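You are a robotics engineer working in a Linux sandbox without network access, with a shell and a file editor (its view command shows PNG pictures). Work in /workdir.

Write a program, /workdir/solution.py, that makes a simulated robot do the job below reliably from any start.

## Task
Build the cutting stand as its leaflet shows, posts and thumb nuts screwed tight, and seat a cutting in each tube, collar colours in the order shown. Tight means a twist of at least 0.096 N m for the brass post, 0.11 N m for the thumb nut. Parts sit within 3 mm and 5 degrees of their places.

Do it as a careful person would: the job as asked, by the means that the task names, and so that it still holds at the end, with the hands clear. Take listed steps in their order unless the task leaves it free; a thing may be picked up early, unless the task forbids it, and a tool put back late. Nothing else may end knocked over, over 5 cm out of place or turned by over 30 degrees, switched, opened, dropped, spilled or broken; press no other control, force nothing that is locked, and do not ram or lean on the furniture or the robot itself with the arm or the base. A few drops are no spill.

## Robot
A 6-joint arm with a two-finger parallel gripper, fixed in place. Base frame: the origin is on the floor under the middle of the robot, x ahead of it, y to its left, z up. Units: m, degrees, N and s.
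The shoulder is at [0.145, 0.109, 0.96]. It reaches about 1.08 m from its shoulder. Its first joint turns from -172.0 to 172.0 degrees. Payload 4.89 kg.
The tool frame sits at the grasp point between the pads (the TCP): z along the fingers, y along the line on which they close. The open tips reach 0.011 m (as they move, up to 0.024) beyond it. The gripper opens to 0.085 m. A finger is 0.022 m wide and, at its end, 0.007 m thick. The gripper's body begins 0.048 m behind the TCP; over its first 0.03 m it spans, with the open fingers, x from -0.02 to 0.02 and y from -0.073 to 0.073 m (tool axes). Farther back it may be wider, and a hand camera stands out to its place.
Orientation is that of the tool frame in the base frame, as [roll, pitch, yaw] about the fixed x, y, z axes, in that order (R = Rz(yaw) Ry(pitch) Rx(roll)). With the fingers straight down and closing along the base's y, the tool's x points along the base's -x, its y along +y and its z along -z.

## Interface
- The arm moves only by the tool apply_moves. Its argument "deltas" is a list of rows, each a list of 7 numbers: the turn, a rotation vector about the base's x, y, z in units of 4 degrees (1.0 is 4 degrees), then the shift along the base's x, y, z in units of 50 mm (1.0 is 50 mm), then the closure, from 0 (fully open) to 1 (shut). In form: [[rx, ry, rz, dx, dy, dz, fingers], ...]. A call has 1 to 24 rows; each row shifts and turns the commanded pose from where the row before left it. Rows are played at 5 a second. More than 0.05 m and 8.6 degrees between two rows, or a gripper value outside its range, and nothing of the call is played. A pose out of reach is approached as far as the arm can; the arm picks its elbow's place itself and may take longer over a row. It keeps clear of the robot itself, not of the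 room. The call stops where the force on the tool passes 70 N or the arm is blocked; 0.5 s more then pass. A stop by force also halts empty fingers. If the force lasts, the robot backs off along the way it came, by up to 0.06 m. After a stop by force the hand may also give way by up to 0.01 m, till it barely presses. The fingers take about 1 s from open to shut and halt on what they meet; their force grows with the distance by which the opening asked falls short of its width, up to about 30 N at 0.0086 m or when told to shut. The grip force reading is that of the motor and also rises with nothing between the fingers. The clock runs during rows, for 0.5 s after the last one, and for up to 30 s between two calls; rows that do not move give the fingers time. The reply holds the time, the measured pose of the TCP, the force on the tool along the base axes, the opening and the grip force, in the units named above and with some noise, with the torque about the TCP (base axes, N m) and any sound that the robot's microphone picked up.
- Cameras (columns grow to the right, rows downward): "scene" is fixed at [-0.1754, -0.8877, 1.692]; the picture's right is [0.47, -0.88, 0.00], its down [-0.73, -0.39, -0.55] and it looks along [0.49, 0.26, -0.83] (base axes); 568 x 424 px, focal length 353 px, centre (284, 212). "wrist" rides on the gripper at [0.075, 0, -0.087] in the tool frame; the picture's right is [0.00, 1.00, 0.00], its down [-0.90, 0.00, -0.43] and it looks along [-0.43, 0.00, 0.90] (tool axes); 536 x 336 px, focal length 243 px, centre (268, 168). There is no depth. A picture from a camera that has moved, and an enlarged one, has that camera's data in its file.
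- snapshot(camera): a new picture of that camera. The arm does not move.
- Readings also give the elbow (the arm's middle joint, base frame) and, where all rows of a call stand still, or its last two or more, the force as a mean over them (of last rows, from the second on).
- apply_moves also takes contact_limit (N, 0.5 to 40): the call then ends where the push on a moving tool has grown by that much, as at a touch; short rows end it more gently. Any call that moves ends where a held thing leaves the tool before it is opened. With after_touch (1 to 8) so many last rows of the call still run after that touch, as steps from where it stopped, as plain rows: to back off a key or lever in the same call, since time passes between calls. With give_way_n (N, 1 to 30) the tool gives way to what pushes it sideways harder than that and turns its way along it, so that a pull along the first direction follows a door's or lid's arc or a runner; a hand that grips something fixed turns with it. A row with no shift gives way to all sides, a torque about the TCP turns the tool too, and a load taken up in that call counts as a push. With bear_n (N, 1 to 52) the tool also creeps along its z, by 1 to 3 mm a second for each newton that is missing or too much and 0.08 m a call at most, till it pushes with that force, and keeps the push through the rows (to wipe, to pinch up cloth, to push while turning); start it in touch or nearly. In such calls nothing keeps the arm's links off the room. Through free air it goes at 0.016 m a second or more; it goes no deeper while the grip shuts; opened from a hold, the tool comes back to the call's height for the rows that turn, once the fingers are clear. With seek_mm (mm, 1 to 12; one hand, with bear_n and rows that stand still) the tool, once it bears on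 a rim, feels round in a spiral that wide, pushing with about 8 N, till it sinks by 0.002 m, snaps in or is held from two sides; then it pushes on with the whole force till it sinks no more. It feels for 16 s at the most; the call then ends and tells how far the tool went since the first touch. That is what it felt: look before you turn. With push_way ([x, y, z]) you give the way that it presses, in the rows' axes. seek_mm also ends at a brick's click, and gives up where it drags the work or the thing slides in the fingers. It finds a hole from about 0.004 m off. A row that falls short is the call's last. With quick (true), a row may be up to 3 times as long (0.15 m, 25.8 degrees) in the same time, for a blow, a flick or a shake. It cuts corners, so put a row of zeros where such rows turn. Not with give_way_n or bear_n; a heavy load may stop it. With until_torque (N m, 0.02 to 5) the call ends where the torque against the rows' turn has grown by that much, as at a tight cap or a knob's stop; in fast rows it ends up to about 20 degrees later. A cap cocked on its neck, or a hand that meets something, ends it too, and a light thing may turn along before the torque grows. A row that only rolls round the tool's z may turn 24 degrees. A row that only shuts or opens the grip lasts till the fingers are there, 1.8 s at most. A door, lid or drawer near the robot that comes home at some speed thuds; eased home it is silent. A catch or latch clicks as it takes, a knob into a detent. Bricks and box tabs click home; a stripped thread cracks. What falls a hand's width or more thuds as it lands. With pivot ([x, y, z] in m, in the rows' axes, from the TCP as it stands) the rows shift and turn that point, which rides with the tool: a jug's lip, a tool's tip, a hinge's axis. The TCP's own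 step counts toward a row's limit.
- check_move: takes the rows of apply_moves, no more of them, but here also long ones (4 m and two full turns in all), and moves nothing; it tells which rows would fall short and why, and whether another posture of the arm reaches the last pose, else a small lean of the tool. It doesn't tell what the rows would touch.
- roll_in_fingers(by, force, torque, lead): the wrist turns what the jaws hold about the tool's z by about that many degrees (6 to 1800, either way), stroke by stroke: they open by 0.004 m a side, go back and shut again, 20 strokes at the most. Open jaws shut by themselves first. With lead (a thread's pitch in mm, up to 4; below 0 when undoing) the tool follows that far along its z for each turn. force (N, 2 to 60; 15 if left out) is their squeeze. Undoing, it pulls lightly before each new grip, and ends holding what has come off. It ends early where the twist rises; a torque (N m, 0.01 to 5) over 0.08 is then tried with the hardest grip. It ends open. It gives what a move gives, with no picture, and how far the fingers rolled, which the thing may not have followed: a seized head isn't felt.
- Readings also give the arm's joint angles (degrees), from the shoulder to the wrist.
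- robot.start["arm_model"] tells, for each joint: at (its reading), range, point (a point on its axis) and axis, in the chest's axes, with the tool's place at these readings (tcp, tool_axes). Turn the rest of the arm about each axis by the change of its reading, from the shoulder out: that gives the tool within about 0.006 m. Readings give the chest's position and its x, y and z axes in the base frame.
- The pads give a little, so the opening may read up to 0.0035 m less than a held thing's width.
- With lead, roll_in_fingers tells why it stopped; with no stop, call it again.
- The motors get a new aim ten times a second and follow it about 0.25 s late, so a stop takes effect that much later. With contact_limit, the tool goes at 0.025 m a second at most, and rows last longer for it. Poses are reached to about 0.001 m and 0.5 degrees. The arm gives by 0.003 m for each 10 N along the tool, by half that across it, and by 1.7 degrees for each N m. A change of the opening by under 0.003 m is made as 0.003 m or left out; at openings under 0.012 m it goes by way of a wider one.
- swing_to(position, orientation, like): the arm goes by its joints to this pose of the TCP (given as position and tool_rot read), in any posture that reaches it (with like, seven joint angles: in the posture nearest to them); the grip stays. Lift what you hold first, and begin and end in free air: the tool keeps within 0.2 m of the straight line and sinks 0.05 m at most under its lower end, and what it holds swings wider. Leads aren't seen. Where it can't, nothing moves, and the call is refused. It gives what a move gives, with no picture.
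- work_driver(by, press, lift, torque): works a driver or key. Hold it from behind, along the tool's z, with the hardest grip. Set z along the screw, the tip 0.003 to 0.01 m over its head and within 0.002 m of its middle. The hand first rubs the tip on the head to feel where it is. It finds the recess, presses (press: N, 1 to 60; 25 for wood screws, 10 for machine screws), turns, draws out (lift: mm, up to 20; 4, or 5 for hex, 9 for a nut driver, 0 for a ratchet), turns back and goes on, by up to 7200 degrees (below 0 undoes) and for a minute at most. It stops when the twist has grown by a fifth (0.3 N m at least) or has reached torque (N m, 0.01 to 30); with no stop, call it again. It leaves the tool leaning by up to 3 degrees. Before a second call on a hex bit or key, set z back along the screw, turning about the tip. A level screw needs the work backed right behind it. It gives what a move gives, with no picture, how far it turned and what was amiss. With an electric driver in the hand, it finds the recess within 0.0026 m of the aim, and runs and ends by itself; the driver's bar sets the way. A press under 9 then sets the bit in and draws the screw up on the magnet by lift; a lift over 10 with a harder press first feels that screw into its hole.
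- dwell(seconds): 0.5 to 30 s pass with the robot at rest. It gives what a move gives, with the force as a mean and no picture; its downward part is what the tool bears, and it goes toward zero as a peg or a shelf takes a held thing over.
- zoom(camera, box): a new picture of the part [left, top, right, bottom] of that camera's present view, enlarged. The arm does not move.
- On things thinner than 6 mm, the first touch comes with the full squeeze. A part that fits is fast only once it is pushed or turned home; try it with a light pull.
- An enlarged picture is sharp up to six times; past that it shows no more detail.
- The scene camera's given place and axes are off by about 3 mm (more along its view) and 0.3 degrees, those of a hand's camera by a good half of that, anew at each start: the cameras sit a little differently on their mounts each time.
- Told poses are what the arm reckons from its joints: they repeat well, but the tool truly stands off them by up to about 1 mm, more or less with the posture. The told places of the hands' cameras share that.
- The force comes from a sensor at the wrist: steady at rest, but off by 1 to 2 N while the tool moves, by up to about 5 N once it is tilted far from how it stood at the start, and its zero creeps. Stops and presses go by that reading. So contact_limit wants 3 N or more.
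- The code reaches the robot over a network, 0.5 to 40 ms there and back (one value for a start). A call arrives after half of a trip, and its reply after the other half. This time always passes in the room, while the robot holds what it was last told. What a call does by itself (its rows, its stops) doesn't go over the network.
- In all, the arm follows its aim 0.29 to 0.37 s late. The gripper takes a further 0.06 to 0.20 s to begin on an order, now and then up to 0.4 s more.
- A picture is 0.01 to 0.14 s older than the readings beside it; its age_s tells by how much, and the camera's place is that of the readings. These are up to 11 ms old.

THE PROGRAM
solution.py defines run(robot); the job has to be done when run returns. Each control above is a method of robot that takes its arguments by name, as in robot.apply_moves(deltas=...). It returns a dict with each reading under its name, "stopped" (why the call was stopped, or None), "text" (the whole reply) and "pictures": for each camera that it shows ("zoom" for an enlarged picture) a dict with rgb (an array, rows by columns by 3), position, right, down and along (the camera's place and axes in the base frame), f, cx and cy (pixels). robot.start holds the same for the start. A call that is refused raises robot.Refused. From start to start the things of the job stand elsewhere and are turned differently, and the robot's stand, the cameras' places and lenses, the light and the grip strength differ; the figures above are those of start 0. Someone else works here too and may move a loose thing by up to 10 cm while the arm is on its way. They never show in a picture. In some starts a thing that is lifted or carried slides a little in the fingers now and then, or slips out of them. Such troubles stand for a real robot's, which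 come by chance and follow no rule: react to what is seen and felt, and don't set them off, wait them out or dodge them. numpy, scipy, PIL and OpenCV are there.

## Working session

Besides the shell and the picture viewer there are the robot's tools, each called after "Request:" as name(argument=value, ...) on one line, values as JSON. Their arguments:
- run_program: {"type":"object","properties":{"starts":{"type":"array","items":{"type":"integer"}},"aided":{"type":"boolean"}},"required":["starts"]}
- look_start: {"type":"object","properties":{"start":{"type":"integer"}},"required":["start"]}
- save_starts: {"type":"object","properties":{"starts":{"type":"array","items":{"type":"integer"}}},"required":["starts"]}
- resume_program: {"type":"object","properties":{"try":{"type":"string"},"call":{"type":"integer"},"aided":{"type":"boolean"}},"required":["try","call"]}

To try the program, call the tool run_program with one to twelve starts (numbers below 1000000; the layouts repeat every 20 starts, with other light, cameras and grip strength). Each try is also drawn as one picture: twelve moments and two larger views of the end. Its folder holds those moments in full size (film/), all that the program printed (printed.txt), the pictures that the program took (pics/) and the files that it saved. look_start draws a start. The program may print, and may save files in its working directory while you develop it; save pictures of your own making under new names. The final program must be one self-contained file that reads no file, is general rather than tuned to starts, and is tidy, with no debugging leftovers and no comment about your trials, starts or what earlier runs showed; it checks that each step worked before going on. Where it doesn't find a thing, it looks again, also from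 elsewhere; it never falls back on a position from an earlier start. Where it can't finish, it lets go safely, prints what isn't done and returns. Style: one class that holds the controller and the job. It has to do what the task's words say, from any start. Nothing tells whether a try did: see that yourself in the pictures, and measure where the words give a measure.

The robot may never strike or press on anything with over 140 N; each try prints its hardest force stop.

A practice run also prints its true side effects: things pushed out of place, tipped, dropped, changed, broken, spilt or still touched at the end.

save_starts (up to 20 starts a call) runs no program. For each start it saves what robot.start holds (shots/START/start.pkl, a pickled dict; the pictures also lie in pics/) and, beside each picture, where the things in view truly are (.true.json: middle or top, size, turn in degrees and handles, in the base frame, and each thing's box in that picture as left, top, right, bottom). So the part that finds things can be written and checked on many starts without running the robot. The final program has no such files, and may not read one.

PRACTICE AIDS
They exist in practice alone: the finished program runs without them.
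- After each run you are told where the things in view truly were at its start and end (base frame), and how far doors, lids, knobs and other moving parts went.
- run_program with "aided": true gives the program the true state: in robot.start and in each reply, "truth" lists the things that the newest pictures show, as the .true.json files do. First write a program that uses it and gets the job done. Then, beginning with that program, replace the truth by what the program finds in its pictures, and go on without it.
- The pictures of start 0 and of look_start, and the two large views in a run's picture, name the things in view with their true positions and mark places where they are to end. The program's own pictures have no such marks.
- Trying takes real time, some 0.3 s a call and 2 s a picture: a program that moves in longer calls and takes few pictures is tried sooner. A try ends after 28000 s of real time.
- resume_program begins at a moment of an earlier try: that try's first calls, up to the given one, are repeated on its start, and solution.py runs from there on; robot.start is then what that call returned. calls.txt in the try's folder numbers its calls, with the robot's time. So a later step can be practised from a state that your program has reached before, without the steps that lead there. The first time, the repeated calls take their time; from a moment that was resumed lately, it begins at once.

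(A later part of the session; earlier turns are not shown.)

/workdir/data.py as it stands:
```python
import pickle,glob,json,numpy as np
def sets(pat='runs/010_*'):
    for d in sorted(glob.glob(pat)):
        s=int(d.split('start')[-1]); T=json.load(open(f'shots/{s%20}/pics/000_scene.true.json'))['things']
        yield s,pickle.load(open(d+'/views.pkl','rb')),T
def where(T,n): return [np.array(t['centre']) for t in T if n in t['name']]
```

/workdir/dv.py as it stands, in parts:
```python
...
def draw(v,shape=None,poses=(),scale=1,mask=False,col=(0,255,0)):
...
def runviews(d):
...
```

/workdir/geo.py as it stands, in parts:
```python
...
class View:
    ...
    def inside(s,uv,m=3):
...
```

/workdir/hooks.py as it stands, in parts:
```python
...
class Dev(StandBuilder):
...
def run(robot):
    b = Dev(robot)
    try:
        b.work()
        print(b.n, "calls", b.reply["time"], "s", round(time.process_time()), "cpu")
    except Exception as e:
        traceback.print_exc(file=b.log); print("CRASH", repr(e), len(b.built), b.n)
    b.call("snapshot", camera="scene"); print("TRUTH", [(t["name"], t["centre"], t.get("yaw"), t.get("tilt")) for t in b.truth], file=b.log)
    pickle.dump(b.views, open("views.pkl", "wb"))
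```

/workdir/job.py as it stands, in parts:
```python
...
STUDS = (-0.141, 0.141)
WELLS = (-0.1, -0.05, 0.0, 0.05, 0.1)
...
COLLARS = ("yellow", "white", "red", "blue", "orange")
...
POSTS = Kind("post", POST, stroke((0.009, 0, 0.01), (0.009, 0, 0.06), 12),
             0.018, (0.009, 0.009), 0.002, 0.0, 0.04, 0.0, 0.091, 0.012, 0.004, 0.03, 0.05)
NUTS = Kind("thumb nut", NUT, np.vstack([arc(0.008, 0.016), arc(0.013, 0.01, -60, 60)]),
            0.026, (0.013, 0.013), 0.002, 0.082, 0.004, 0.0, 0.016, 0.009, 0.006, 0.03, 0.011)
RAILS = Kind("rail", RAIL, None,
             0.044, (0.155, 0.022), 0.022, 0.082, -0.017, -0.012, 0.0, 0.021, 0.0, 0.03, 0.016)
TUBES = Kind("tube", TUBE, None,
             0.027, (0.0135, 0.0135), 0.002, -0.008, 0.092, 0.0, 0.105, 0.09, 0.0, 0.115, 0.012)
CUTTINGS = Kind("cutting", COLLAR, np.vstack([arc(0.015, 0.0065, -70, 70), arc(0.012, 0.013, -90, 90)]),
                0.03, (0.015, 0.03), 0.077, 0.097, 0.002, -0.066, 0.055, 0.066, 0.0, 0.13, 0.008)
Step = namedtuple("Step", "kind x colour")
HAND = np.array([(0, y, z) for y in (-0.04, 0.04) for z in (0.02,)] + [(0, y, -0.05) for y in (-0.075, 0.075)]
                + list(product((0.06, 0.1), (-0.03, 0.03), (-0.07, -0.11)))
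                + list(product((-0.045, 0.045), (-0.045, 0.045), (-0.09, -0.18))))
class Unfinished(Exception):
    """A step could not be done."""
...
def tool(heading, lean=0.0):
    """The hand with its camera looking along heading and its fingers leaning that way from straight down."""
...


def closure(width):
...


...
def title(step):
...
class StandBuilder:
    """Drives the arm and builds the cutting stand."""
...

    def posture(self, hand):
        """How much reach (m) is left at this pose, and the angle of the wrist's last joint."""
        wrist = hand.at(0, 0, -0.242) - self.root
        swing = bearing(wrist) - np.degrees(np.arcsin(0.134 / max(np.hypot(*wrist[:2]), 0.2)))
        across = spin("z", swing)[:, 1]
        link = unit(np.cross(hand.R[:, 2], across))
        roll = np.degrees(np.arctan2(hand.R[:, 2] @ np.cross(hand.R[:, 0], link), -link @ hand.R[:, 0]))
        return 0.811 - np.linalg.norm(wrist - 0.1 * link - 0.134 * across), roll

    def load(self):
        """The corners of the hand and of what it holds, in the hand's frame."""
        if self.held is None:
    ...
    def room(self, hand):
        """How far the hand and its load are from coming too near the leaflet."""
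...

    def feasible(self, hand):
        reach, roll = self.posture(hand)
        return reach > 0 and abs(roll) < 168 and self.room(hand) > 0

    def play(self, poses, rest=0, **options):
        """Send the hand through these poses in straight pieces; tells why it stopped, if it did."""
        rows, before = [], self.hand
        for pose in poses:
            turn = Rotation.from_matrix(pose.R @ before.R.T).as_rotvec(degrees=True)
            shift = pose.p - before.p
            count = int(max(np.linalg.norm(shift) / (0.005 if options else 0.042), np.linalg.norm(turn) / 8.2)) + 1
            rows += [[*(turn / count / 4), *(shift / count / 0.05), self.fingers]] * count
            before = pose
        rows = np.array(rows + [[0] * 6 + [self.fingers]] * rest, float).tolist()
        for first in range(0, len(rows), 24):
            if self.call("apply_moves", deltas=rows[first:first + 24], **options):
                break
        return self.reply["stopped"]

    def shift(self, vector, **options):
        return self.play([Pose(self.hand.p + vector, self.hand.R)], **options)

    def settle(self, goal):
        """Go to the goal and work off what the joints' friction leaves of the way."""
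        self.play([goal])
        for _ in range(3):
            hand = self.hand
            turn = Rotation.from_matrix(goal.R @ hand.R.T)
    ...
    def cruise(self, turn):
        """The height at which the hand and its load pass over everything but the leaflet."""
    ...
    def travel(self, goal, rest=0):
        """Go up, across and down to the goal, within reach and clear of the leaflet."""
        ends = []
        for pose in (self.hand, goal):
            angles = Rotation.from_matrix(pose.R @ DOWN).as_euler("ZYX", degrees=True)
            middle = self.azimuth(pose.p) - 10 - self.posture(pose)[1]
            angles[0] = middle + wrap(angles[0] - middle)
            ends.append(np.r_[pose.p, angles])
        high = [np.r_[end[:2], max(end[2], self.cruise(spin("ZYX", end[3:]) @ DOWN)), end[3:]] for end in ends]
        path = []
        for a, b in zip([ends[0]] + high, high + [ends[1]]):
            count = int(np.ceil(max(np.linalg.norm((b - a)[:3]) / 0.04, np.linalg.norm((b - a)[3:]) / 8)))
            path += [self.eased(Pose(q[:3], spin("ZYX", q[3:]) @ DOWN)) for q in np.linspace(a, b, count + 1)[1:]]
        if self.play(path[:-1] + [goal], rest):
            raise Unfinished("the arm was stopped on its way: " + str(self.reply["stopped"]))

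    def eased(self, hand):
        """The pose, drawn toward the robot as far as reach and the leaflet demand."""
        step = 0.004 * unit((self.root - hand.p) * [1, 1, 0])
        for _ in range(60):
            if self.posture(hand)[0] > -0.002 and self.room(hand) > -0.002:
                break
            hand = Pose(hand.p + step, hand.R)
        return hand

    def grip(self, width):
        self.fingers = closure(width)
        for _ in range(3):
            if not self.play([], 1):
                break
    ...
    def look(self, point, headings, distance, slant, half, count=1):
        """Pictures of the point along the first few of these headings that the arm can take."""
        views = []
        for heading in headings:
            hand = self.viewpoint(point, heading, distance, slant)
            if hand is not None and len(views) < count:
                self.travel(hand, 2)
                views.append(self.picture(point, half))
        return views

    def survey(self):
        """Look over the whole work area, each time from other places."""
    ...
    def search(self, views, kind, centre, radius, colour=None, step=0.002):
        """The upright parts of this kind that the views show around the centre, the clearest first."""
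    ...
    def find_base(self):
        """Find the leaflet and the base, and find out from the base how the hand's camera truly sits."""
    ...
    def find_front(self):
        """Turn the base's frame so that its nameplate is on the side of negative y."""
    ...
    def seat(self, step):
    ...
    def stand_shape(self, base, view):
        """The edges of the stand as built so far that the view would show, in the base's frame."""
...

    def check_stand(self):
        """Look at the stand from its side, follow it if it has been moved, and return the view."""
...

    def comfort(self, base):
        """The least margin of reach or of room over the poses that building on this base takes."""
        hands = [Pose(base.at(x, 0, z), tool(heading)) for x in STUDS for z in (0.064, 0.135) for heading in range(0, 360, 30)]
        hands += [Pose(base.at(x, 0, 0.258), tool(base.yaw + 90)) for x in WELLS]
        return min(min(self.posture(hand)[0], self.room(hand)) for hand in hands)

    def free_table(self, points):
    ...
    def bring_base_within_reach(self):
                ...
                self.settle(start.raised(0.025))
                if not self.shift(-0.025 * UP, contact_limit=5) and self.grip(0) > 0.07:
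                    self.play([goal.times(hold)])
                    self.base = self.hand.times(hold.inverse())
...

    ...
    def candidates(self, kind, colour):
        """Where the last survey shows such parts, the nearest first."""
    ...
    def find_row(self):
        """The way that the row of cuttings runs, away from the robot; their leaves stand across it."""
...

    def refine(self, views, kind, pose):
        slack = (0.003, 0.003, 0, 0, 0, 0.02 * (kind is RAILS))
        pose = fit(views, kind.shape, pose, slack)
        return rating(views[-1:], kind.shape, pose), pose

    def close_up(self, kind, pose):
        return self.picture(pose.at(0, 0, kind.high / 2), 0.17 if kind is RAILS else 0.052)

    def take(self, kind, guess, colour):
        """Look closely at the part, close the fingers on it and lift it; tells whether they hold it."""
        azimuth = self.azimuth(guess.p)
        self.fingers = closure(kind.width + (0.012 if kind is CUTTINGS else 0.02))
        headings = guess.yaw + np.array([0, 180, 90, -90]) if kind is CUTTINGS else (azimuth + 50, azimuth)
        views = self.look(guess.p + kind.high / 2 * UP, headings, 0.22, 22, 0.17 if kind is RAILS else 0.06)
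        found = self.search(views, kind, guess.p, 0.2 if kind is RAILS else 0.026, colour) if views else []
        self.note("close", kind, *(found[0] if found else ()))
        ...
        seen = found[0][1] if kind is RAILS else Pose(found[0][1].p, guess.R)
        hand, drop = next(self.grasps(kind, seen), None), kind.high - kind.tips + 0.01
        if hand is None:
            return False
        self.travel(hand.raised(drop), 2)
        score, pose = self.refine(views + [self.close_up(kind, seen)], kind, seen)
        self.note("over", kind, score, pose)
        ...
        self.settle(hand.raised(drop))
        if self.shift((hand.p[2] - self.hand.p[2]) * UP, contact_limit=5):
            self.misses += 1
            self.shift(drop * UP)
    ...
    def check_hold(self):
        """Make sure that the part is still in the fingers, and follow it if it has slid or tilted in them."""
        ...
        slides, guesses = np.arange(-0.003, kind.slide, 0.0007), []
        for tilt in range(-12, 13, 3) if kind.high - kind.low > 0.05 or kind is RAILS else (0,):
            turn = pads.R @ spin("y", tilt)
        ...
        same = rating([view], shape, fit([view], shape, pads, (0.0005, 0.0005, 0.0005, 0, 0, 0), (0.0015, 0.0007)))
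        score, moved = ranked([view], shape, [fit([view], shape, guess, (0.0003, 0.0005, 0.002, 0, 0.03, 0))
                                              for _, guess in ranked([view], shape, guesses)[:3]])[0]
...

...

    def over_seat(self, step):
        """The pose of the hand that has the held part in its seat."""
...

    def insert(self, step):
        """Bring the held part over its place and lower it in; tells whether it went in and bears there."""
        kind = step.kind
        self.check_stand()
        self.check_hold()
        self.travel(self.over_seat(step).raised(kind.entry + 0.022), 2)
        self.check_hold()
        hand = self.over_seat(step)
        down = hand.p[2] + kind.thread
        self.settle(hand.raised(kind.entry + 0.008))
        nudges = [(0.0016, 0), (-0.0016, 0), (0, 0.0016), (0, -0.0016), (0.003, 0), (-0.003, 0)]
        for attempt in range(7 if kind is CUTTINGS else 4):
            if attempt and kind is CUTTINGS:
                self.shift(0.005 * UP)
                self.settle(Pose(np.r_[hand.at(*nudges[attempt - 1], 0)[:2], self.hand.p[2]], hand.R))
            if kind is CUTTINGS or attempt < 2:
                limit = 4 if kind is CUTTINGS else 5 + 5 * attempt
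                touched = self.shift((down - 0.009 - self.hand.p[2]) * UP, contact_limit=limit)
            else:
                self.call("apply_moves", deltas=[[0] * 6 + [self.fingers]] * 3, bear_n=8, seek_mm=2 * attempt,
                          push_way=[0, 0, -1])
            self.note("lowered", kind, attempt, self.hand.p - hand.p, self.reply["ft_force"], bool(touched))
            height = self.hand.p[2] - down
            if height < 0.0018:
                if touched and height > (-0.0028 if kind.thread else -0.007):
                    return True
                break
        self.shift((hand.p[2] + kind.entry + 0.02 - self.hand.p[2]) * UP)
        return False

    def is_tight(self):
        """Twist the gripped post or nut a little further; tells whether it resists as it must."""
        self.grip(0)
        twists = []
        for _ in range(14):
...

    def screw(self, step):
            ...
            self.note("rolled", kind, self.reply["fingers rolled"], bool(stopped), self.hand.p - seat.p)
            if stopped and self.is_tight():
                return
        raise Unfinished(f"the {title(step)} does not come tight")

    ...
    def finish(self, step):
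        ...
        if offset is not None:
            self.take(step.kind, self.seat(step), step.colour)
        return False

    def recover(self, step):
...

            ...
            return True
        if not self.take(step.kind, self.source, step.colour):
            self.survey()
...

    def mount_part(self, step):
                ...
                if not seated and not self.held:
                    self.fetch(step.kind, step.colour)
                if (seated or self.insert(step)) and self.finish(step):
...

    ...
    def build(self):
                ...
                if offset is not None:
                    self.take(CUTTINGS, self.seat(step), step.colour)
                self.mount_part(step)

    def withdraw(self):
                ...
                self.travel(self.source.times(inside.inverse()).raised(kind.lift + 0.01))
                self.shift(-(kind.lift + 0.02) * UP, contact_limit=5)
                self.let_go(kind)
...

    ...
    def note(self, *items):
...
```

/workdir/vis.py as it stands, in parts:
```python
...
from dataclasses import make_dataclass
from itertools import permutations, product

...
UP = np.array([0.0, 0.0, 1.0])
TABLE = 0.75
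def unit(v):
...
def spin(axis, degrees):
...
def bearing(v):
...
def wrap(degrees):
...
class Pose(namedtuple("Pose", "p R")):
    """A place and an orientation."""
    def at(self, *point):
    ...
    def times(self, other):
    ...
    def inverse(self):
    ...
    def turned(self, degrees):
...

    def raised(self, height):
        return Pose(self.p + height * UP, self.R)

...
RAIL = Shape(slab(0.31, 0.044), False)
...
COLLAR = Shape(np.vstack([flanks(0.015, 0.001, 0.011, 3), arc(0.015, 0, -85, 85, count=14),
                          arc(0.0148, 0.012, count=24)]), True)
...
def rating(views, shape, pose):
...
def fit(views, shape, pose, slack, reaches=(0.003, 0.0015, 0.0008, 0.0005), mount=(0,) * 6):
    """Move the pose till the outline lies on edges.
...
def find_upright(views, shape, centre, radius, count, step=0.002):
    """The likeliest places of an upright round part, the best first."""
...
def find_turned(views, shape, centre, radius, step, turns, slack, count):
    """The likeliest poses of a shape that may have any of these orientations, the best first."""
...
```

View /workdir/runs/018_start66/m.png

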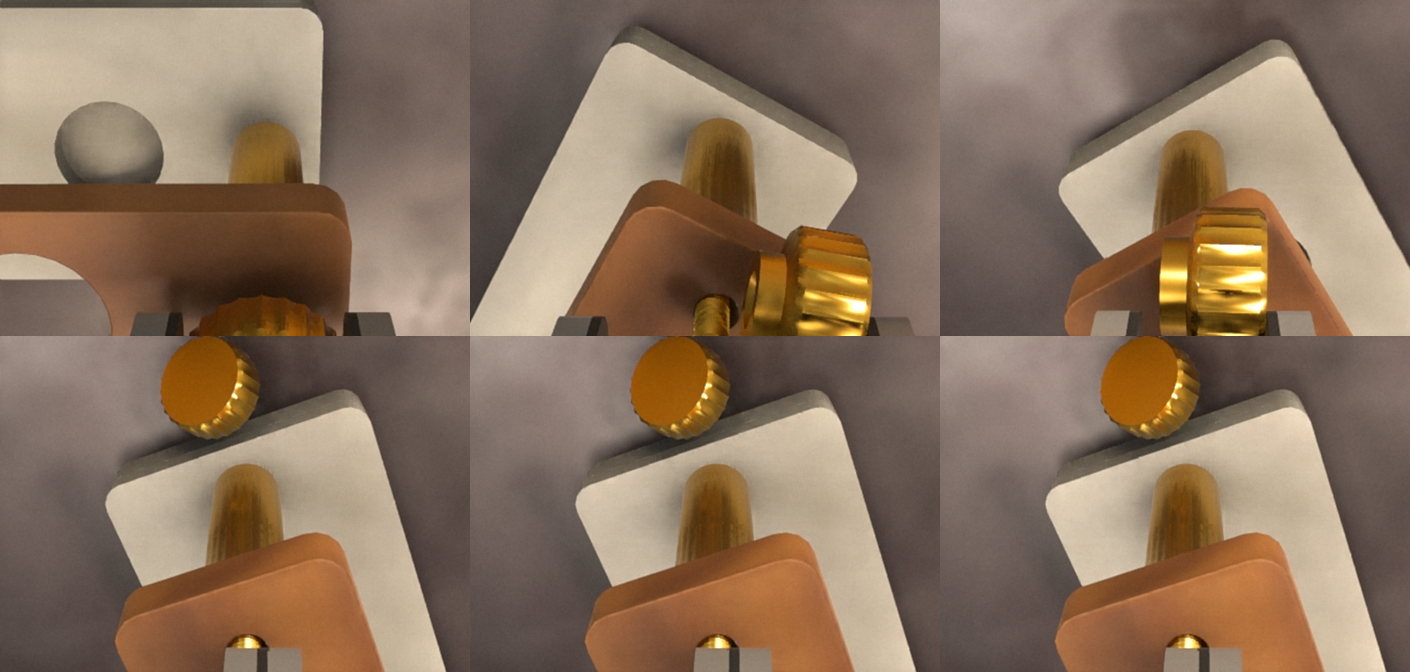

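```bash
cd /workdir && grep -h "lowered thumb\|lowered nut" runs/01[123]*/log.txt | cut -d' ' -f3- | cut -c1-90; echo; grep -h "lowered post" runs/013*/log.txt | cut -d' ' -f3- | cut -c1-90
cat vis.py job.py > solution.py && cat >> solution.py <<'EOF'

def run(robot):
    r = robot.start
    def show(tag, r):
        print(tag, *[r.get(k) for k in ("time", "position", "tool_rot", "ft_force", "torque", "grip_width", "heard", "fingers rolled", "the tool went since the first touch")], (r["stopped"] or "")[:60])
    show("start", r)
    show("bear", robot.apply_moves(deltas=[[0]*6+[1]]*6, bear_n=5, give_way_n=1))
    show("dwell", robot.dwell(seconds=0.5))
    for k in range(3):
        show("turn", robot.apply_moves(deltas=[[0,0,-2,0,0,0,1]]*6, bear_n=5, give_way_n=1))
    show("pull", robot.apply_moves(deltas=[[0,0,0,0,0,0.02,1]]*6, contact_limit=6))
EOF
```

```text
lowered thumb nut [-0.0007 -0.0001  0.0062] [-1.4, -0.5, 1.2] stopped in row 4: the force 
lowered thumb nut [-0.0007 -0.0007  0.0062] [-1.1, 0.2, 0.7] stopped in row 4: the force o
lowered thumb nut [0.0011 0.0001 0.0061] [0.7, -0.3, 1.3]
lowered thumb nut [-0.0008 -0.0003  0.0092] [-0.4, -0.2, 1.2]
lowered thumb nut [-0.0005 -0.0004  0.0049] [-2.0, -0.8, 1.2]
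lowered thumb nut [-0.0004 -0.0009  0.0057] [0.0, -0.2, -0.9]
lowered thumb nut [ 0.0002 -0.0008  0.0052] [0.2, -0.3, 0.9]
lowered thumb nut [-0.0006  0.0005  0.0089] [-1.0, -1.1, 1.0]
lowered thumb nut [0.0002 0.0005 0.0055] [-0.4, -0.2, 0.9]
lowered thumb nut [ 0.0005 -0.0002  0.0085] [-0.4, -0.7, 0.5]
lowered thumb nut [0.0003 0.0008 0.007 ] [-0.7, -0.4, 1.8]
lowered thumb nut [ 0.0006 -0.0004  0.0057] [-0.5, -0.3, 1.2]
lowered thumb nut [0.0002 0.0003 0.0091] [0.0, 0.4, 1.7]
lowered thumb nut [-0.0005 -0.0008  0.006 ] [-1.1, -0.2, 1.3]
lowered thumb nut [0.0005 0.0002 0.0059] [-0.4, 0.2, -0.1]
lowered thumb nut [-0.0004  0.0007  0.0059] [0.3, 0.1, -0.1]
lowered thumb nut 0 [-0.0003 -0.0001  0.0062] [-0.3, -0.5, 0.9] True
lowered thumb nut 0 [-0.0002 -0.0002  0.0063] [-0.2, -1.0, 1.2] True
lowered thumb nut 0 [ 0.0005 -0.0002  0.0062] [0.9, 0.1, 0.5] True
lowered thumb nut 0 [ 0.0013 -0.0005  0.006 ] [0.2, -0.5, 1.2] True
lowered thumb nut 0 [ 0.0001 -0.0006  0.0062] [-0.4, 0.3, 0.1] True
lowered thumb nut 0 [ 0.0005 -0.0001  0.0056] [0.1, 0.2, 0.5] True
lowered thumb nut 0 [0.0002 0.0008 0.0069] [0.4, 0.6, 0.7] True
lowered thumb nut 0 [ 0.0008 -0.0003  0.0052] [0.4, 0.1, 0.4] True
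lowered thumb nut 0 [-0.0009 -0.0002  0.0063] [-3.0, 1.0, -3.8] True
lowered thumb nut 0 [-0.0001 -0.0001  0.0058] [-1.6, 0.4, 1.0] True
lowered thumb nut 0 [-0.0004 -0.0006  0.0064] [-1.1, 0.5, 0.7] True
lowered thumb nut 0 [-0.0003 -0.0004  0.0071] [0.2, -0.9, 1.4] True
lowered thumb nut 0 [-0.0005  0.0007  0.0062] [-1.1, -0.6, 1.6] True
lowered thumb nut 0 [ 0.0001 -0.0002  0.0052] [-0.6, 0.3, 0.1] True
lowered thumb nut 0 [-0.0006 -0.0006  0.0061] [-0.2, -0.4, 0.1] True
lowered thumb nut 0 [-0.0007 -0.0003  0.0048] [-0.6, 0.1, 0.3] True
lowered thumb nut 0 [-0.0007 -0.0002  0.0065] [-0.7, -0.1, 0.3] True

lowered post 0 [-0.0004  0.0004  0.0043] [0.2, -0.5, 1.1] True
lowered post 0 [0.0002 0.0005 0.0041] [0.2, -0.3, 1.0] True
lowered post 0 [0.0002 0.0001 0.0041] [0.1, -0.4, -2.8] True
lowered post 0 [ 0.     -0.0001  0.0041] [0.0, -0.5, -1.1] True
lowered post 0 [-0.0003  0.0005  0.0042] [0.2, -0.6, 0.5] True
lowered post 0 [ 0.0001 -0.0002  0.004 ] [0.8, -0.7, -2.3] True
lowered post 0 [-0.0001  0.      0.0043] [-0.4, 0.4, 0.9] True
lowered post 0 [ 0.0001 -0.      0.004 ] [0.0, 0.8, 0.5] True
lowered post 0 [ 0.0003 -0.0001  0.0056] [-0.1, 0.4, 0.0] True
lowered post 0 [0.0003 0.0002 0.0041] [0.3, 0.4, 0.9] True
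lowered post 0 [-0.0001  0.0009  0.0042] [-0.2, 0.9, -2.0] True
lowered post 0 [0.0004 0.0004 0.004 ] [0.4, 0.3, 0.9] True
lowered post 0 [ 0.     -0.0002  0.0041] [0.3, -0.1, 1.2] True
lowered post 0 [-0.0008  0.0002  0.0041] [-0.6, 0.4, 0.9] True
lowered post 0 [-0.0001 -0.0001  0.0042] [-0.5, 0.0, -1.5] True
lowered post 0 [0.0002 0.0003 0.004 ] [-1.6, 0.3, 0.3] True
lowered post 0 [ 0.0001 -0.0002  0.0043] [-0.2, -0.4, -1.4] True
lowered post 0 [ 0.0001 -0.0007  0.0042] [-0.4, 0.4, 0.8] True
lowered post 0 [ 0.0006 -0.0001  0.0039] [0.1, 0.3, 0.5] True
lowered post 0 [ 0.0002 -0.0001  0.0037] [0.1, 0.3, 0.3] True
lowered post 0 [-0.      0.      0.0042] [0.1, -0.7, 0.0] True
lowered post 0 [-0.0005  0.0002  0.0043] [-0.8, -0.1, 0.0] True
```

Request:
resume_program(try="013_start66", call=128)

```text
start 66: the program ran to its end; ended at 415 s after 6 calls; force stops 0; side effects: cs nut is still touched; picture: runs/019_start66/film.png
truly, at the start (base frame, m): stand base middle [0.307, -0.727, 0.767], turned -145.0 degrees; tube rail middle [0.018, -0.944, 0.788], turned -45.0 degrees; glass tube middle [0.366, -0.408, 0.826], turned -134.0 degrees; pothos cutting middle [0.577, -0.459, 0.844], turned -44.0 degrees; glass tube middle [0.411, -0.452, 0.826], turned -134.0 degrees; inch plant cutting middle [0.444, -0.329, 0.843], turned -44.0 degrees; glass tube middle [0.455, -0.495, 0.826], turned -134.0 degrees; mint cutting middle [0.621, -0.502, 0.839], turned -44.0 degrees; glass tube middle [0.499, -0.538, 0.826], turned -134.0 degrees; coleus cutting middle [0.488, -0.372, 0.842], turned -44.0 degrees; glass tube middle [0.544, -0.581, 0.826], turned -134.0 degrees; pilea cutting middle [0.534, -0.414, 0.84], turned -44.0 degrees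; brass post middle [0.085, -0.82, 0.819], turned -135.0 degrees; brass post middle [0.148, -0.884, 0.819], turned -135.0 degrees; thumb nut middle [0.013, -0.829, 0.782], turned -135.0 degrees; thumb nut middle [0.076, -0.892, 0.782], turned -135.0 degrees
truly, at the end (base frame, m): stand base middle [0.307, -0.727, 0.767], turned -145.0 degrees; tube rail middle [0.308, -0.727, 0.848], turned -145.0 degrees; glass tube middle [0.366, -0.408, 0.826], turned -134.0 degrees; glass tube middle [0.411, -0.452, 0.826], turned -134.0 degrees; inch plant cutting middle [0.444, -0.329, 0.843], turned -44.0 degrees; glass tube middle [0.455, -0.495, 0.826], turned -134.0 degrees; mint cutting middle [0.621, -0.502, 0.839], turned -44.0 degrees; glass tube middle [0.499, -0.538, 0.826], turned -134.0 degrees; coleus cutting middle [0.488, -0.372, 0.842], turned -44.0 degrees; glass tube middle [0.544, -0.581, 0.826], turned -134.0 degrees; pilea cutting middle [0.534, -0.414, 0.84], turned -44.0 degrees; brass post middle [0.423, -0.647, 0.818], turned -102.0 degrees; brass post middle [0.191, -0.808, 0.818], turned -106.0 degrees; thumb nut middle [0.423, -0.647, 0.868], turned 125.0 degrees; thumb nut middle [0.076, -0.892, 0.782], turned -135.0 degrees; cutting tray middle [0.497, -0.452, 0.799], turned -134.0 degrees
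start 404.4 [0.4232, -0.6469, 0.8878] [-179.8, 0.3, 124.3] [-3.0, 1.0, -3.8] [-0.06, 0.08, 0.04] 0.0257 None None None stopped in row 4: the force on the tool changed by as much a
bear 406.2 [0.4233, -0.6464, 0.8879] [180.0, 0.6, 123.8] [-0.9, -1.0, 3.7] [-0.04, -0.06, 0.03] 0.0257 None None None 
dwell 407.2 [0.4233, -0.6462, 0.8878] [180.0, 0.6, 123.8] [-1.2, -1.1, 4.0] [-0.01, -0.1, 0.03] 0.0257 None None None 
turn 409.1 [0.4229, -0.6467, 0.8876] [179.9, 0.6, 76.0] [-1.7, 0.7, 4.4] [0.03, -0.09, 0.03] 0.0257 None None None 
turn 411.0 [0.4226, -0.6466, 0.8876] [179.9, 0.7, 28.2] [-1.5, 1.1, 4.8] [0.09, -0.09, 0.04] 0.0257 None None None 
turn 412.9 [0.4227, -0.6464, 0.8875] [179.8, 0.6, -19.8] [-1.3, 0.7, 4.3] [0.04, -0.11, 0.02] 0.0257 None None None 
pull 414.8 [0.4226, -0.6464, 0.8875] [179.9, 0.7, -19.9] [-1.0, 1.1, 0.0] [0.03, -0.07, 0.02] 0.0257 None None None stopped in row 6: the force on the tool changed by as much a
```

```bash
cd /workdir
grep -v TRUTH runs/013_start61/log.txt | grep -E "close cutting|over cutting|stock \('cutting', 'red" | cut -c1-170
cat > r2.py <<'EOF'
from dv import *
import re
V=runviews('013_start61')
L=[l for l in open('runs/013_start61/log.txt') if re.search('close cutting|over cutting',l)]
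ims=[]
for l in L[4:10]:
    n=int(l.split()[0]); m=re.search(r'\[(.*?)\]',l)
    ims.append(draw(V[n],COLLAR,[Pose(np.array(m[1].split(),float),np.eye(3))] if m else []))
montage(ims,3,'view/a.png')
EOF
python3 r2.py
```

```text
291 948.5 stock ('cutting', 'red') [(0.61, array([ 0.6803, -0.4342,  0.8487]))]
293 977.0 close cutting 0.622 [ 0.635  -0.392   0.8487] yaw 0.0 tilt 0.0 ERR [-1.  -1.  -2.3] tyaw -44.0 ttilt 0
295 980.8 over cutting 0.720 [ 0.6351 -0.3918  0.8487] yaw -43.6 tilt 0.0 ERR [-0.9 -0.8 -2.3] tyaw -44.0 ttilt 0
313 1006.4 close cutting 0.720 [ 0.501  -0.2634  0.8487] yaw 0.0 tilt 0.0 ERR [-1.  -1.4 -1.3] tyaw -44.0 ttilt 0
315 1010.1 over cutting 0.710 [ 0.5007 -0.263   0.8487] yaw -43.6 tilt 0.0 ERR [-1.3 -1.  -1.3] tyaw -44.0 ttilt 0
336 1038.4 close cutting 0.502 [ 0.6775 -0.4323  0.8487] yaw 0.0 tilt 0.0 ERR [-3.5  1.7  2.7] tyaw -44.0 ttilt 0
338 1042.1 over cutting 0.103 [ 0.6776 -0.4322  0.8487] yaw -43.6 tilt 0.0 ERR [-3.4  1.8  2.7] tyaw -44.0 ttilt 0
350 1059.0 stock ('cutting', 'red') [(0.56, array([ 0.6802, -0.4342,  0.8487]))]
352 1069.4 close cutting 0.485 [ 0.6777 -0.432   0.8487] yaw 0.0 tilt 0.0 ERR [-3.3  2.   2.7] tyaw -44.0 ttilt 0
354 1073.2 over cutting 0.107 [ 0.6778 -0.4323  0.8487] yaw -43.6 tilt 0.0 ERR [-3.2  1.7  2.7] tyaw -44.0 ttilt 0
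366 1090.9 stock ('cutting', 'red') [(0.53, array([ 0.6799, -0.434 ,  0.8487]))]
368 1101.0 close cutting 0.475 [ 0.6775 -0.4325  0.8487] yaw 0.0 tilt 0.0 ERR [-3.5  1.5  2.7] tyaw -44.0 ttilt 0
370 1104.7 over cutting 0.100 [ 0.6777 -0.4324  0.8487] yaw -43.6 tilt 0.0 ERR [-3.3  1.6  2.7] tyaw -44.0 ttilt 0
382 1121.9 stock ('cutting', 'red') [(0.6, array([ 0.6804, -0.4344,  0.8487]))]
384 1132.0 close cutting 0.505 [ 0.6773 -0.4322  0.8487] yaw 0.0 tilt 0.0 ERR [-3.7  1.8  2.7] tyaw -44.0 ttilt 0
386 1135.7 over cutting 0.088 [ 0.6775 -0.4323  0.8487] yaw -43.6 tilt 0.0 ERR [-3.5  1.7  2.7] tyaw -44.0 ttilt 0
```

View /workdir/view/a.png

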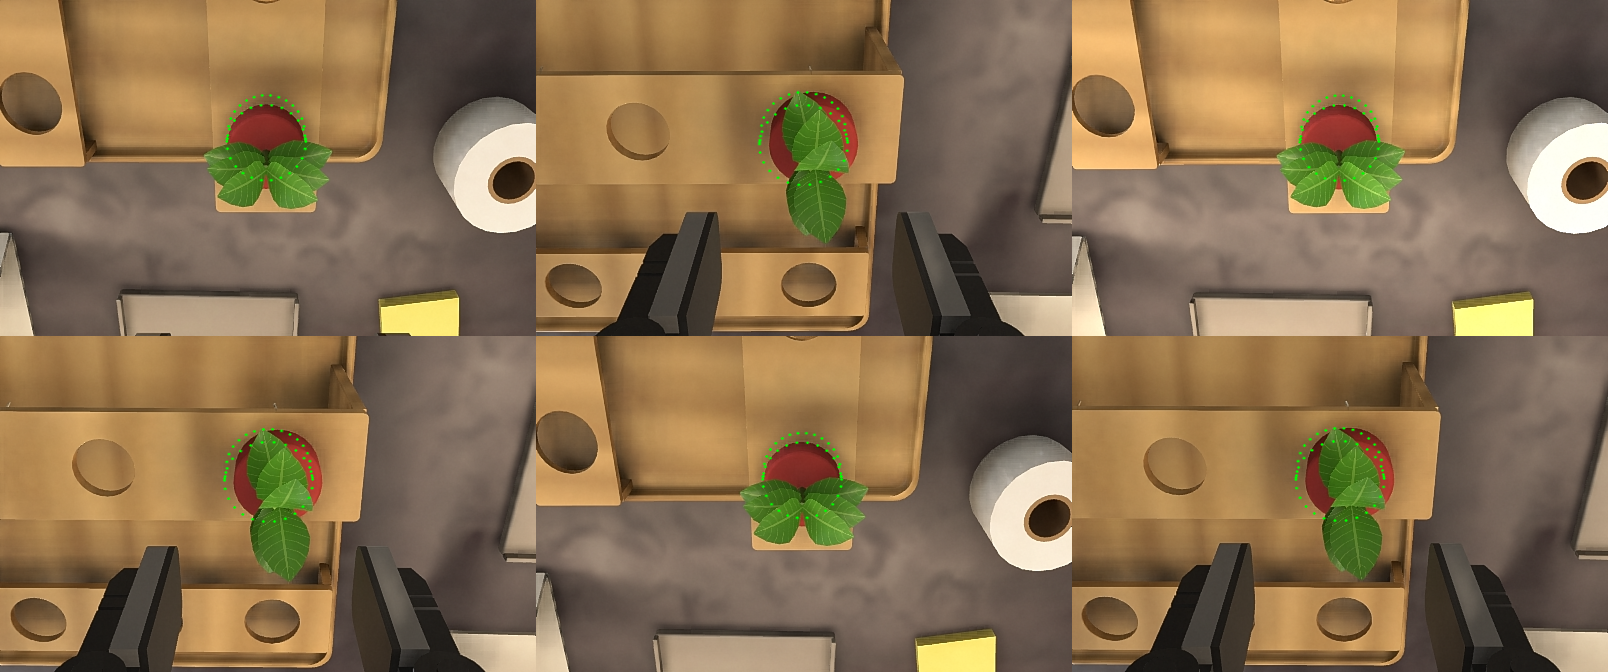

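```bash
cd /workdir && cp job.py job_013.py && python3 - <<'EOF'
import re
s=open('job.py').read()
def rep(a,b,n=1):
    global s
    assert s.count(a)>=1,a
    assert n!=1 or s.count(a)==1,(s.count(a),a)
    s=s.replace(a,b)
def method(name,new):
    global s
    m=re.search(r'    def %s\(.*?(?=\n    def |\n    # |\n    @|\Z)'%name,s,re.S)
    s=s[:m.start()]+new.strip('\n')+'\n'+s[m.end():]
rep('Step = namedtuple("Step", "kind x colour")\n','Step = namedtuple("Step", "kind x colour")\nPosture = namedtuple("Posture", "reach swing roll")\n')
method('posture','''
    def posture(self, hand):
        """The reach (m) and the swing toward the robot's body that are left at this pose, and the wrist's roll."""
        wrist = hand.at(0, 0, -0.242) - self.root
        swing = bearing(wrist) - np.degrees(np.arcsin(0.134 / max(np.hypot(*wrist[:2]), 0.2)))
        across = spin("z", swing)[:, 1]
        link = unit(np.cross(hand.R[:, 2], across))
        roll = np.degrees(np.arctan2(hand.R[:, 2] @ np.cross(hand.R[:, 0], link), -link @ hand.R[:, 0]))
        reach = 0.811 - np.linalg.norm(wrist - 0.1 * link - 0.134 * across)
        return Posture(reach, swing + np.interp(reach, [0.03, 0.065, 0.12, 0.19], [117, 111, 108, 104]), roll)
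''')
method('feasible','''
    def feasible(self, hand):
        reach, swing, roll = self.posture(hand)
        return reach > 0 and swing > 0 and abs(roll) < 168 and self.room(hand) > 0
''')
rep('def play(self, poses, rest=0, **options):','def play(self, poses, rest=0, stride=0.042, **options):')
rep('/ (0.005 if options else 0.042),','/ stride,')
method('shift','''
    def shift(self, vector, **options):
        return self.play([Pose(self.hand.p + vector, self.hand.R)], **options)

    def feel(self, height, limit=5, stride=0.005):
        """Go straight up or down to this height, or till the hand meets something; tells whether it did."""
        return bool(self.shift((height - self.hand.p[2]) * UP, stride=stride, contact_limit=limit))
''')
rep('''        """Go up, across and down to the goal, within reach and clear of the leaflet."""''','''        """Go up, across and down to the goal, clear of the leaflet; tells whether the hand got there."""''')
rep('self.posture(pose)[1]','self.posture(pose).roll')
rep('''            raise Unfinished("the arm was stopped on its way: " + str(self.reply["stopped"]))
''','''            raise Unfinished("the arm was stopped on its way: " + str(self.reply["stopped"]))
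        return np.linalg.norm(self.hand.p - goal.p) < 0.006
''')
method('eased','''
    def eased(self, hand):
        """The pose, drawn in as far as the reach, the robot's body and the leaflet demand."""
        for _ in range(80):
            reach, swing, _ = self.posture(hand)
            if swing < -0.5:
                hand = hand.swung(self.root, 0.5)
            elif min(reach, self.room(hand)) < -0.002:
                hand = Pose(hand.p + 0.004 * unit((self.root - hand.p) * [1, 1, 0]), hand.R)
            else:
                break
        return hand
''')
rep('''            if hand is not None and len(views) < count:
                self.travel(hand, 2)
''','''            if hand is not None and len(views) < count and self.travel(hand, 2):
''')
method('check_stand','''
    def across(self):
        """The headings from which the stand is seen best, the robot's own side first."""
        azimuth = self.azimuth(self.base.p)
        return [*sorted(self.base.yaw + np.array([90, -90]), key=lambda heading: abs(wrap(heading - azimuth))), azimuth]

    def fit_stand(self, view, guess):
        """The pose of the stand near the guess that suits the view best, and its rating."""
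        shape = self.stand_shape(guess, view)
        if len(shape.edges) < 26:
            return 0.0, guess
        pose = fit([view], shape, guess, (0.003, 0.003, 0, 0, 0, 0.02))
        return rating([view], shape, pose), pose

    def measure_stand(self):
        """Take the stand's pose anew from a close look at each of its ends."""
        ends = []
        for x in STUDS:
            for view in self.look(self.base.at(0.8 * x, 0, 0.04), self.across(), 0.24, 14, 0.09):
                score, pose = self.fit_stand(view, self.base)
                ends += [pose.at(x, 0, 0)] * (score > 0.6)
        if len(ends) == 2:
            self.base = Pose(np.mean(ends, 0), spin("z", bearing(ends[1] - ends[0])))
        self.note("measured", len(ends), self.base)

    def check_stand(self):
        """Look at the stand from its side, follow it if it has been moved, and return the view."""
        for attempt, aside in enumerate((0, 0, 0.11, -0.11, 0.11, -0.11)):
            for view in self.look(self.base.at(aside, 0, 0.04), np.roll(self.across(), -(attempt // 4)),
                                  0.34 if attempt else 0.28, 14, 1 if attempt else 0.12):
                guesses = [self.base]
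                if attempt:
                    turns = [self.base.turned(yaw).R for yaw in range(-36, 37, 3)]
                    guesses += [pose for _, pose in find_turned([view], self.stand_shape(self.base, view), self.base.p,
                                                                0.13, 0.004, turns, (0.005, 0.005, 0, 0, 0, 0.03), 4)]
                score, pose = max((self.fit_stand(view, guess) for guess in guesses), key=lambda item: item[0])
                self.note("stand", score, pose)
                if score > 0.6:
                    if max(np.linalg.norm(pose.at(x, 0, 0) - self.base.at(x, 0, 0)) for x in STUDS) > 0.0025:
                        self.base = pose
                        self.measure_stand()
                    return view
        raise Unfinished("the stand is no longer to be seen")
''')
method('comfort','''
    def comfort(self, base):
        """The least margin of reach or of room that the upright hand has in screwing on this base."""
        hands = [Pose(base.at(x, 0, z), tool(heading)) for x in STUDS for z in (0.064, 0.135) for heading in range(0, 360, 30)]
        return min(min(self.posture(hand).reach, self.room(hand)) for hand in hands)
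''')
rep('''if not self.shift(-0.025 * UP, contact_limit=5) and''','''if not self.feel(start.p[2]) and''')
method('grasps','''
    def grasps(self, step, pose):
        """The poses in which the hand can take the part and also put it in its place, the plainest first."""
        kind, azimuth = step.kind, self.azimuth(pose.p)
        if kind is RAILS:
            ways = [(pose.yaw + flip, sign * lean, x) for lean in range(0, 36, 5)
                    for x in (0, -0.025, 0.025, -0.05, 0.05) for flip, sign in product((180, 0), (1, -1))]
        elif kind is CUTTINGS:
            ways = [(pose.yaw + flip, sign * lean, 0) for lean in range(0, 16, 3)
                    for flip, sign in product((90, -90), (1, -1))]
        else:
            ways = [(azimuth + (0, 60, -60)[self.misses % 3], 0, 0)]
            ways += [(azimuth + flip, lean * sign, 0) for lean in range(0, 31, 4) for flip, sign in ((0, 1), (150, -1))]
        for heading, lean, x in ways:
            turn = tool(heading, lean)
            tips = pose.at(x, 0, kind.tips + 0.011 * abs(turn[2, 0]))
            hand = Pose(tips - 0.024 * turn[:, 2], turn)
            if (self.feasible(hand) and self.feasible(hand.raised(max(kind.lift, kind.high - kind.tips + 0.012)))
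                    and self.placings(step, hand.inverse().times(pose), 0.002)):
                yield hand
''')
method('refine','''
    def refine(self, views, kind, pose):
        """The pose close to this one that suits all the views best, and its rating in the last of them."""
        if kind is RAILS:
            pose = fit(views, RAIL, pose, (0.003, 0.003, 0, 0, 0, 0.02))
        else:
            pose = Pose(next((found.p for _, found in find_upright(views, kind.shape, pose.p, 0.008, 1, 0.001)), pose.p),
                        pose.R)
        return rating(views[-1:], kind.shape, pose), pose
''')
rep('''    def take(self, kind, guess, colour):
        """Look closely at the part, close the fingers on it and lift it; tells whether they hold it."""
        azimuth = self.azimuth(guess.p)
''','''    def take(self, step, guess):
        """Look closely at the part, close the fingers on it and lift it; tells whether they hold it."""
        kind, azimuth = step.kind, self.azimuth(guess.p)
''')
rep('0.2 if kind is RAILS else 0.026, colour) if views','0.2 if kind is RAILS else 0.026, step.colour) if views')
rep('''next(self.grasps(kind, seen), None), kind.high - kind.tips + 0.01
        if hand is None:
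            return False
        self.travel(hand.raised(drop), 2)
''','''next(self.grasps(step, seen), None), kind.high - kind.tips + 0.01
        if hand is None or not self.travel(hand.raised(drop), 2):
            return False
''')
rep('if self.shift((hand.p[2] - self.hand.p[2]) * UP, contact_limit=5):','if self.feel(hand.p[2]):')
rep('''        for tilt in range(-12, 13, 3) if kind.high - kind.low > 0.05 or kind is RAILS else (0,):''','''        for tilt in range(-12, 13, 3) if kind is RAILS else (0,):''')
rep('(0.0003, 0.0005, 0.002, 0, 0.03, 0))','(0.0003, 0.0005, 0.002, 0, 0.03 * (kind is RAILS), 0))')
method('fetch','''
    def fetch(self, step):
        for _ in range(4):
            stock = self.candidates(step.kind, step.colour)
            while stock:
                guess = stock.pop(0)
                if self.take(step, guess.turned(self.row) if step.kind is CUTTINGS else guess):
                    return
            self.survey()
        raise Unfinished(f"the {title(step)} could not be picked up")
''')
method('over_seat','''
    def placings(self, step, inside, spare=0.0):
        """The poses of the hand that have a part held like this in its seat, the best first."""
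        kind, own = step.kind, bearing(inside.R.T[:, 1]) - 90
        yaws = {TUBES: (0, 180, 90, -90), POSTS: (90, -90, 0, 180), NUTS: (90, -90, 0, 180)}.get(kind)
        hands = [self.seat(step).turned(yaw).times(inside.inverse()) for yaw in (np.array(yaws) + 90 - 90 - own if yaws else (0, 180))]
        hands = [hand for hand in hands if self.feasible(hand) and self.feasible(hand.raised(kind.entry + 0.022 + 2 * spare))]
        return sorted(hands[:2], key=lambda hand: abs(self.posture(hand).roll + 70 * bool(kind.thread)))

    def over_seat(self, step):
        for hand in self.placings(step, self.held[1]):
            return hand
        raise Unfinished(f"the place of the {title(step)} is out of reach")

    def start_thread(self):
        """Turn the held post or nut while pressing it on; tells whether it then withstands a light pull."""
        axis = self.hand.times(self.held[1]).p
        turns = takewhile(self.feasible, (self.hand.swung(axis, -8 * k) for k in range(1, 21)))
        self.play([self.hand] * 3 + list(turns), bear_n=5, give_way_n=1, push_way=[0, 0, -1])
        height = self.hand.p[2]
        self.feel(height + 0.006, 6, 0.001)
        self.note("started", self.hand.p[2] - height, self.reply["ft_force"], self.reply["joint angles"][-1])
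        return self.hand.p[2] < height + 0.002
''')
rep('np.array(yaws) + 90 - 90 - own','np.array(yaws) - own')
method('insert','''
    def insert(self, step):
        """Bring the held part over its place and lower it in; tells whether it went in and bears there."""
        kind = step.kind
        self.check_stand()
        self.check_hold()
        if not self.travel(self.over_seat(step).raised(kind.entry + 0.022), 2):
            return False
        self.check_hold()
        hand = self.over_seat(step)
        down = hand.p[2] + kind.thread
        self.settle(hand.raised(kind.entry + 0.008))
        nudges = [(0.0016, 0), (-0.0016, 0), (0, 0.0016), (0, -0.0016), (0.003, 0), (-0.003, 0)]
        for attempt in range(7 if kind is CUTTINGS else 4):
            if attempt and kind is CUTTINGS:
                self.shift(0.005 * UP)
                self.settle(Pose(np.r_[hand.at(*nudges[attempt - 1], 0)[:2], self.hand.p[2]], hand.R))
            if kind is CUTTINGS or attempt < 2:
                touched = self.feel(down - 0.009, 4 if kind is CUTTINGS else 5 + 5 * attempt)
            else:
                self.play([], 3, bear_n=8, seek_mm=2 * attempt, push_way=[0, 0, -1])
            self.note("lowered", kind, attempt, self.hand.p - hand.p, self.reply["ft_force"], bool(touched))
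            height = self.hand.p[2] - down
            if height < 0.0018:
                if touched and height > (-0.0028 if kind.thread else -0.007) and (not kind.thread or self.start_thread()):
                    return True
                break
        self.shift((hand.p[2] + kind.entry + 0.02 - self.hand.p[2]) * UP)
        self.measure_stand()
        return False
''')
rep('''            self.shift((hand.p[2] - self.hand.p[2]) * UP, contact_limit=5)
''','''            self.feel(hand.p[2])
''')
rep('''            if stopped and self.is_tight():
                return
''','''            if stopped and abs(self.grip(0) - kind.width) > 0.003:
                raise Slipped
            if stopped and self.is_tight():
                return
''')
rep('''        self.grip(0)
        twists = []''','''        twists = []''')
rep('self.take(step.kind, self.seat(step), step.colour)','self.take(step, self.seat(step))')
rep('self.take(step.kind, self.source, step.colour)','self.take(step, self.source)')
rep('self.take(CUTTINGS, self.seat(step), step.colour)','self.take(step, self.seat(step))')
rep('self.fetch(step.kind, step.colour)','self.fetch(step)')
rep('self.shift(-(kind.lift + 0.02) * UP, contact_limit=5)','self.feel(self.hand.p[2] - kind.lift - 0.02)')
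open('job.py','w').write(s)
v=open('vis.py').read()
v=v.replace('from itertools import permutations, product','from itertools import permutations, product, takewhile')
v=v.replace('''    def raised(self, height):''','''    def swung(self, point, degrees):
        """Turned about the upright line through the point."""
        turn = spin("z", degrees)
        return Pose(point + turn @ (self.p - point), turn @ self.R)

    def raised(self, height):''')
open('vis.py','w').write(v)
EOF
grep -n "posture(" job.py | cut -c1-140
cat > r3.py <<'EOF'
from dv import *
import pickle,json,glob
exec(open('job.py').read())
for i in range(20):
    st=pickle.load(open(f'shots/{i}/start.pkl','rb'))
    class R: start=st
    b=StandBuilder(R)
    T={}
    for f in glob.glob(f'shots/{i}/pics/*.true.json'):
        j=json.load(open(f))
        for t in (j if isinstance(j,list) else j['things']): T.setdefault(t['name'],t)
    t=T['stand base']; b.base=Pose(np.r_[t['centre'][:2],.772],spin('z',t['yaw']))
    l=T.get('cutting stand leaflet')
    if l: 
        Rl=spin('z',l['yaw'])@spin('x',60); b.leaflet=Pose(np.array(l['centre'])-Rl[:,1]*0.1485,Rl)
    out=[]
    for kind,xs in ((TUBES,(-.1,.1)),(CUTTINGS,(-.1,.1)),(RAILS,(0,))):
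        for x in xs:
            ok=None
            for lean in range(0,31,3):
                for hd,sg in product((90,-90) if kind is not RAILS else (0,180),(1,-1)):
                    turn=tool(hd,lean*sg); hand=Pose(np.array([0,0,kind.tips])-0.024*turn[:,2],turn)
                    if ok is None and b.placings(Step(kind,x,None),hand.inverse(),0.002): ok=lean
            out.append(ok)
    print(i,round(b.comfort(b.base),3),bool(l),out)
EOF
python3 r3.py
```

```text
90:    def posture(self, hand):
116:        reach, swing, roll = self.posture(hand)
160:            middle = self.azimuth(pose.p) - 10 - self.posture(pose).roll
175:            reach, swing, _ = self.posture(hand)
413:        return min(min(self.posture(hand).reach, self.room(hand)) for hand in hands)
612:        return sorted(hands[:2], key=lambda hand: abs(self.posture(hand).roll + 70 * bool(kind.thread)))
0 0.055 False [0, 0, 0, 0, 0]
1 0.025 False [0, 0, 0, 0, 0]
2 0.009 False [0, 0, 0, 0, 0]
3 0.095 False [0, 0, 0, 0, 0]
4 0.066 False [0, 0, 0, 0, 0]
5 0.137 False [0, 0, 0, 0, 0]
6 0.079 False [0, 0, 0, 0, 0]
7 0.106 False [0, 0, 0, 0, 0]
8 0.094 False [0, 0, 0, 0, 0]
9 0.1 False [0, 0, 0, 0, 0]
10 0.128 False [0, 0, 0, 0, 0]
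11 0.156 False [0, 0, 0, 0, 0]
12 0.128 False [0, 0, 0, 0, 0]
13 0.082 False [0, 0, 0, 0, 0]
14 0.055 False [0, 0, 0, 0, 0]
15 0.018 False [0, 0, 0, 0, 0]
16 0.192 False [0, 0, 0, 0, 0]
17 0.245 False [0, 0, 0, 0, 0]
18 0.251 False [0, 0, 0, 0, 0]
19 -0.067 False [0, 18, 0, 18, 0]
```

```bash
cd /workdir && python3 - <<'EOF'
s=open('job.py').read()
def rep(a,b):
    global s
    assert s.count(a)==1,a
    s=s.replace(a,b)
rep('''    def feasible(self, hand):
        reach, swing, roll = self.posture(hand)
        return reach > 0 and swing > 0 and abs(roll) < 168 and self.room(hand) > 0
''','''    def feasible(self, hand, slack=0.0):
        reach, swing, roll = self.posture(hand)
        return min(reach, self.room(hand)) > -slack and swing > 0 and abs(roll) < 168
''')
rep('hand.inverse().times(pose), 0.002))','hand.inverse().times(pose)))')
rep('def placings(self, step, inside, spare=0.0):','def placings(self, step, inside, slack=0.0):')
rep('self.feasible(hand) and self.feasible(hand.raised(kind.entry + 0.022 + 2 * spare))]','all(self.feasible(hand.raised(z), slack) for z in (0, kind.entry + 0.022))]')
rep('self.placings(step, self.held[1]):','self.placings(step, self.held[1], 0.005):')
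open('job.py','w').write(s)
EOF
cat > drops.py <<'EOF'


def run(robot):
    b = Dev(robot)
    rng = np.random.default_rng(int(abs(robot.start["position"][0]) * 1e4))
    D = []
    try:
        b.find_base(); b.find_front()
        b.steps = [Step(POSTS, x, None) for x in STUDS] + [Step(NUTS, x, None) for x in STUDS] + [Step(RAILS, 0.0, None)] + [Step(TUBES, x, None) for x in WELLS] + [Step(CUTTINGS, x, c) for x, c in zip(WELLS, COLLARS)]
        b.find_row()
        for k in (POSTS, NUTS, RAILS, TUBES): b.candidates(k, None)
        for i in (2, 0, 5, 10, 3, 1, 6, 11, 12, 4):
            step = b.steps[i]
            try:
                b.fetch(step)
            except (Slipped, Unfinished) as e:
                b.note("fail", repr(e)); b.held = None; continue
            f = rng.choice([0, 0.15, 0.35, 0.6, 0.85])
            way = (b.base.p - b.hand.p) * [1, 1, 0]
            b.travel(Pose(np.r_[(b.hand.p + f * way)[:2], b.cruise(b.hand.R) - (0.06 if f == 0 and step.kind in (POSTS, NUTS, RAILS) else 0)], b.hand.R))
            b.held = None; at = b.hand.p
            b.fingers = closure(step.kind.width + 0.012)
            b.shift(0.1 * unit(way) * (f > 0), rest=5); b.play([], 10)
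            point = np.r_[(at + 0.04 * unit(way) * (f > 0))[:2], TABLE + 0.02]
            az = b.azimuth(point)
            n0 = len(b.views)
            b.fingers = 0.0
            b.look(point, az + np.array([0]), 0.34, 12, 0.2); b.look(point, az + np.array([75, -75]), 0.34, 25, 0.2, 2)
            D.append(dict(kind=step.kind.name, colour=step.colour, point=point, f=f, views=list(range(n0, len(b.views)))))
    except Exception as e:
        traceback.print_exc(file=b.log); print("CRASH", repr(e))
    pickle.dump(b.views, open("views.pkl", "wb")); pickle.dump(D, open("drops.pkl", "wb"))
EOF
cat vis.py job.py hooks.py drops.py > solution.py && python3 -c "import runpy; runpy.run_path('solution.py')"
```

```text
(no output)
```

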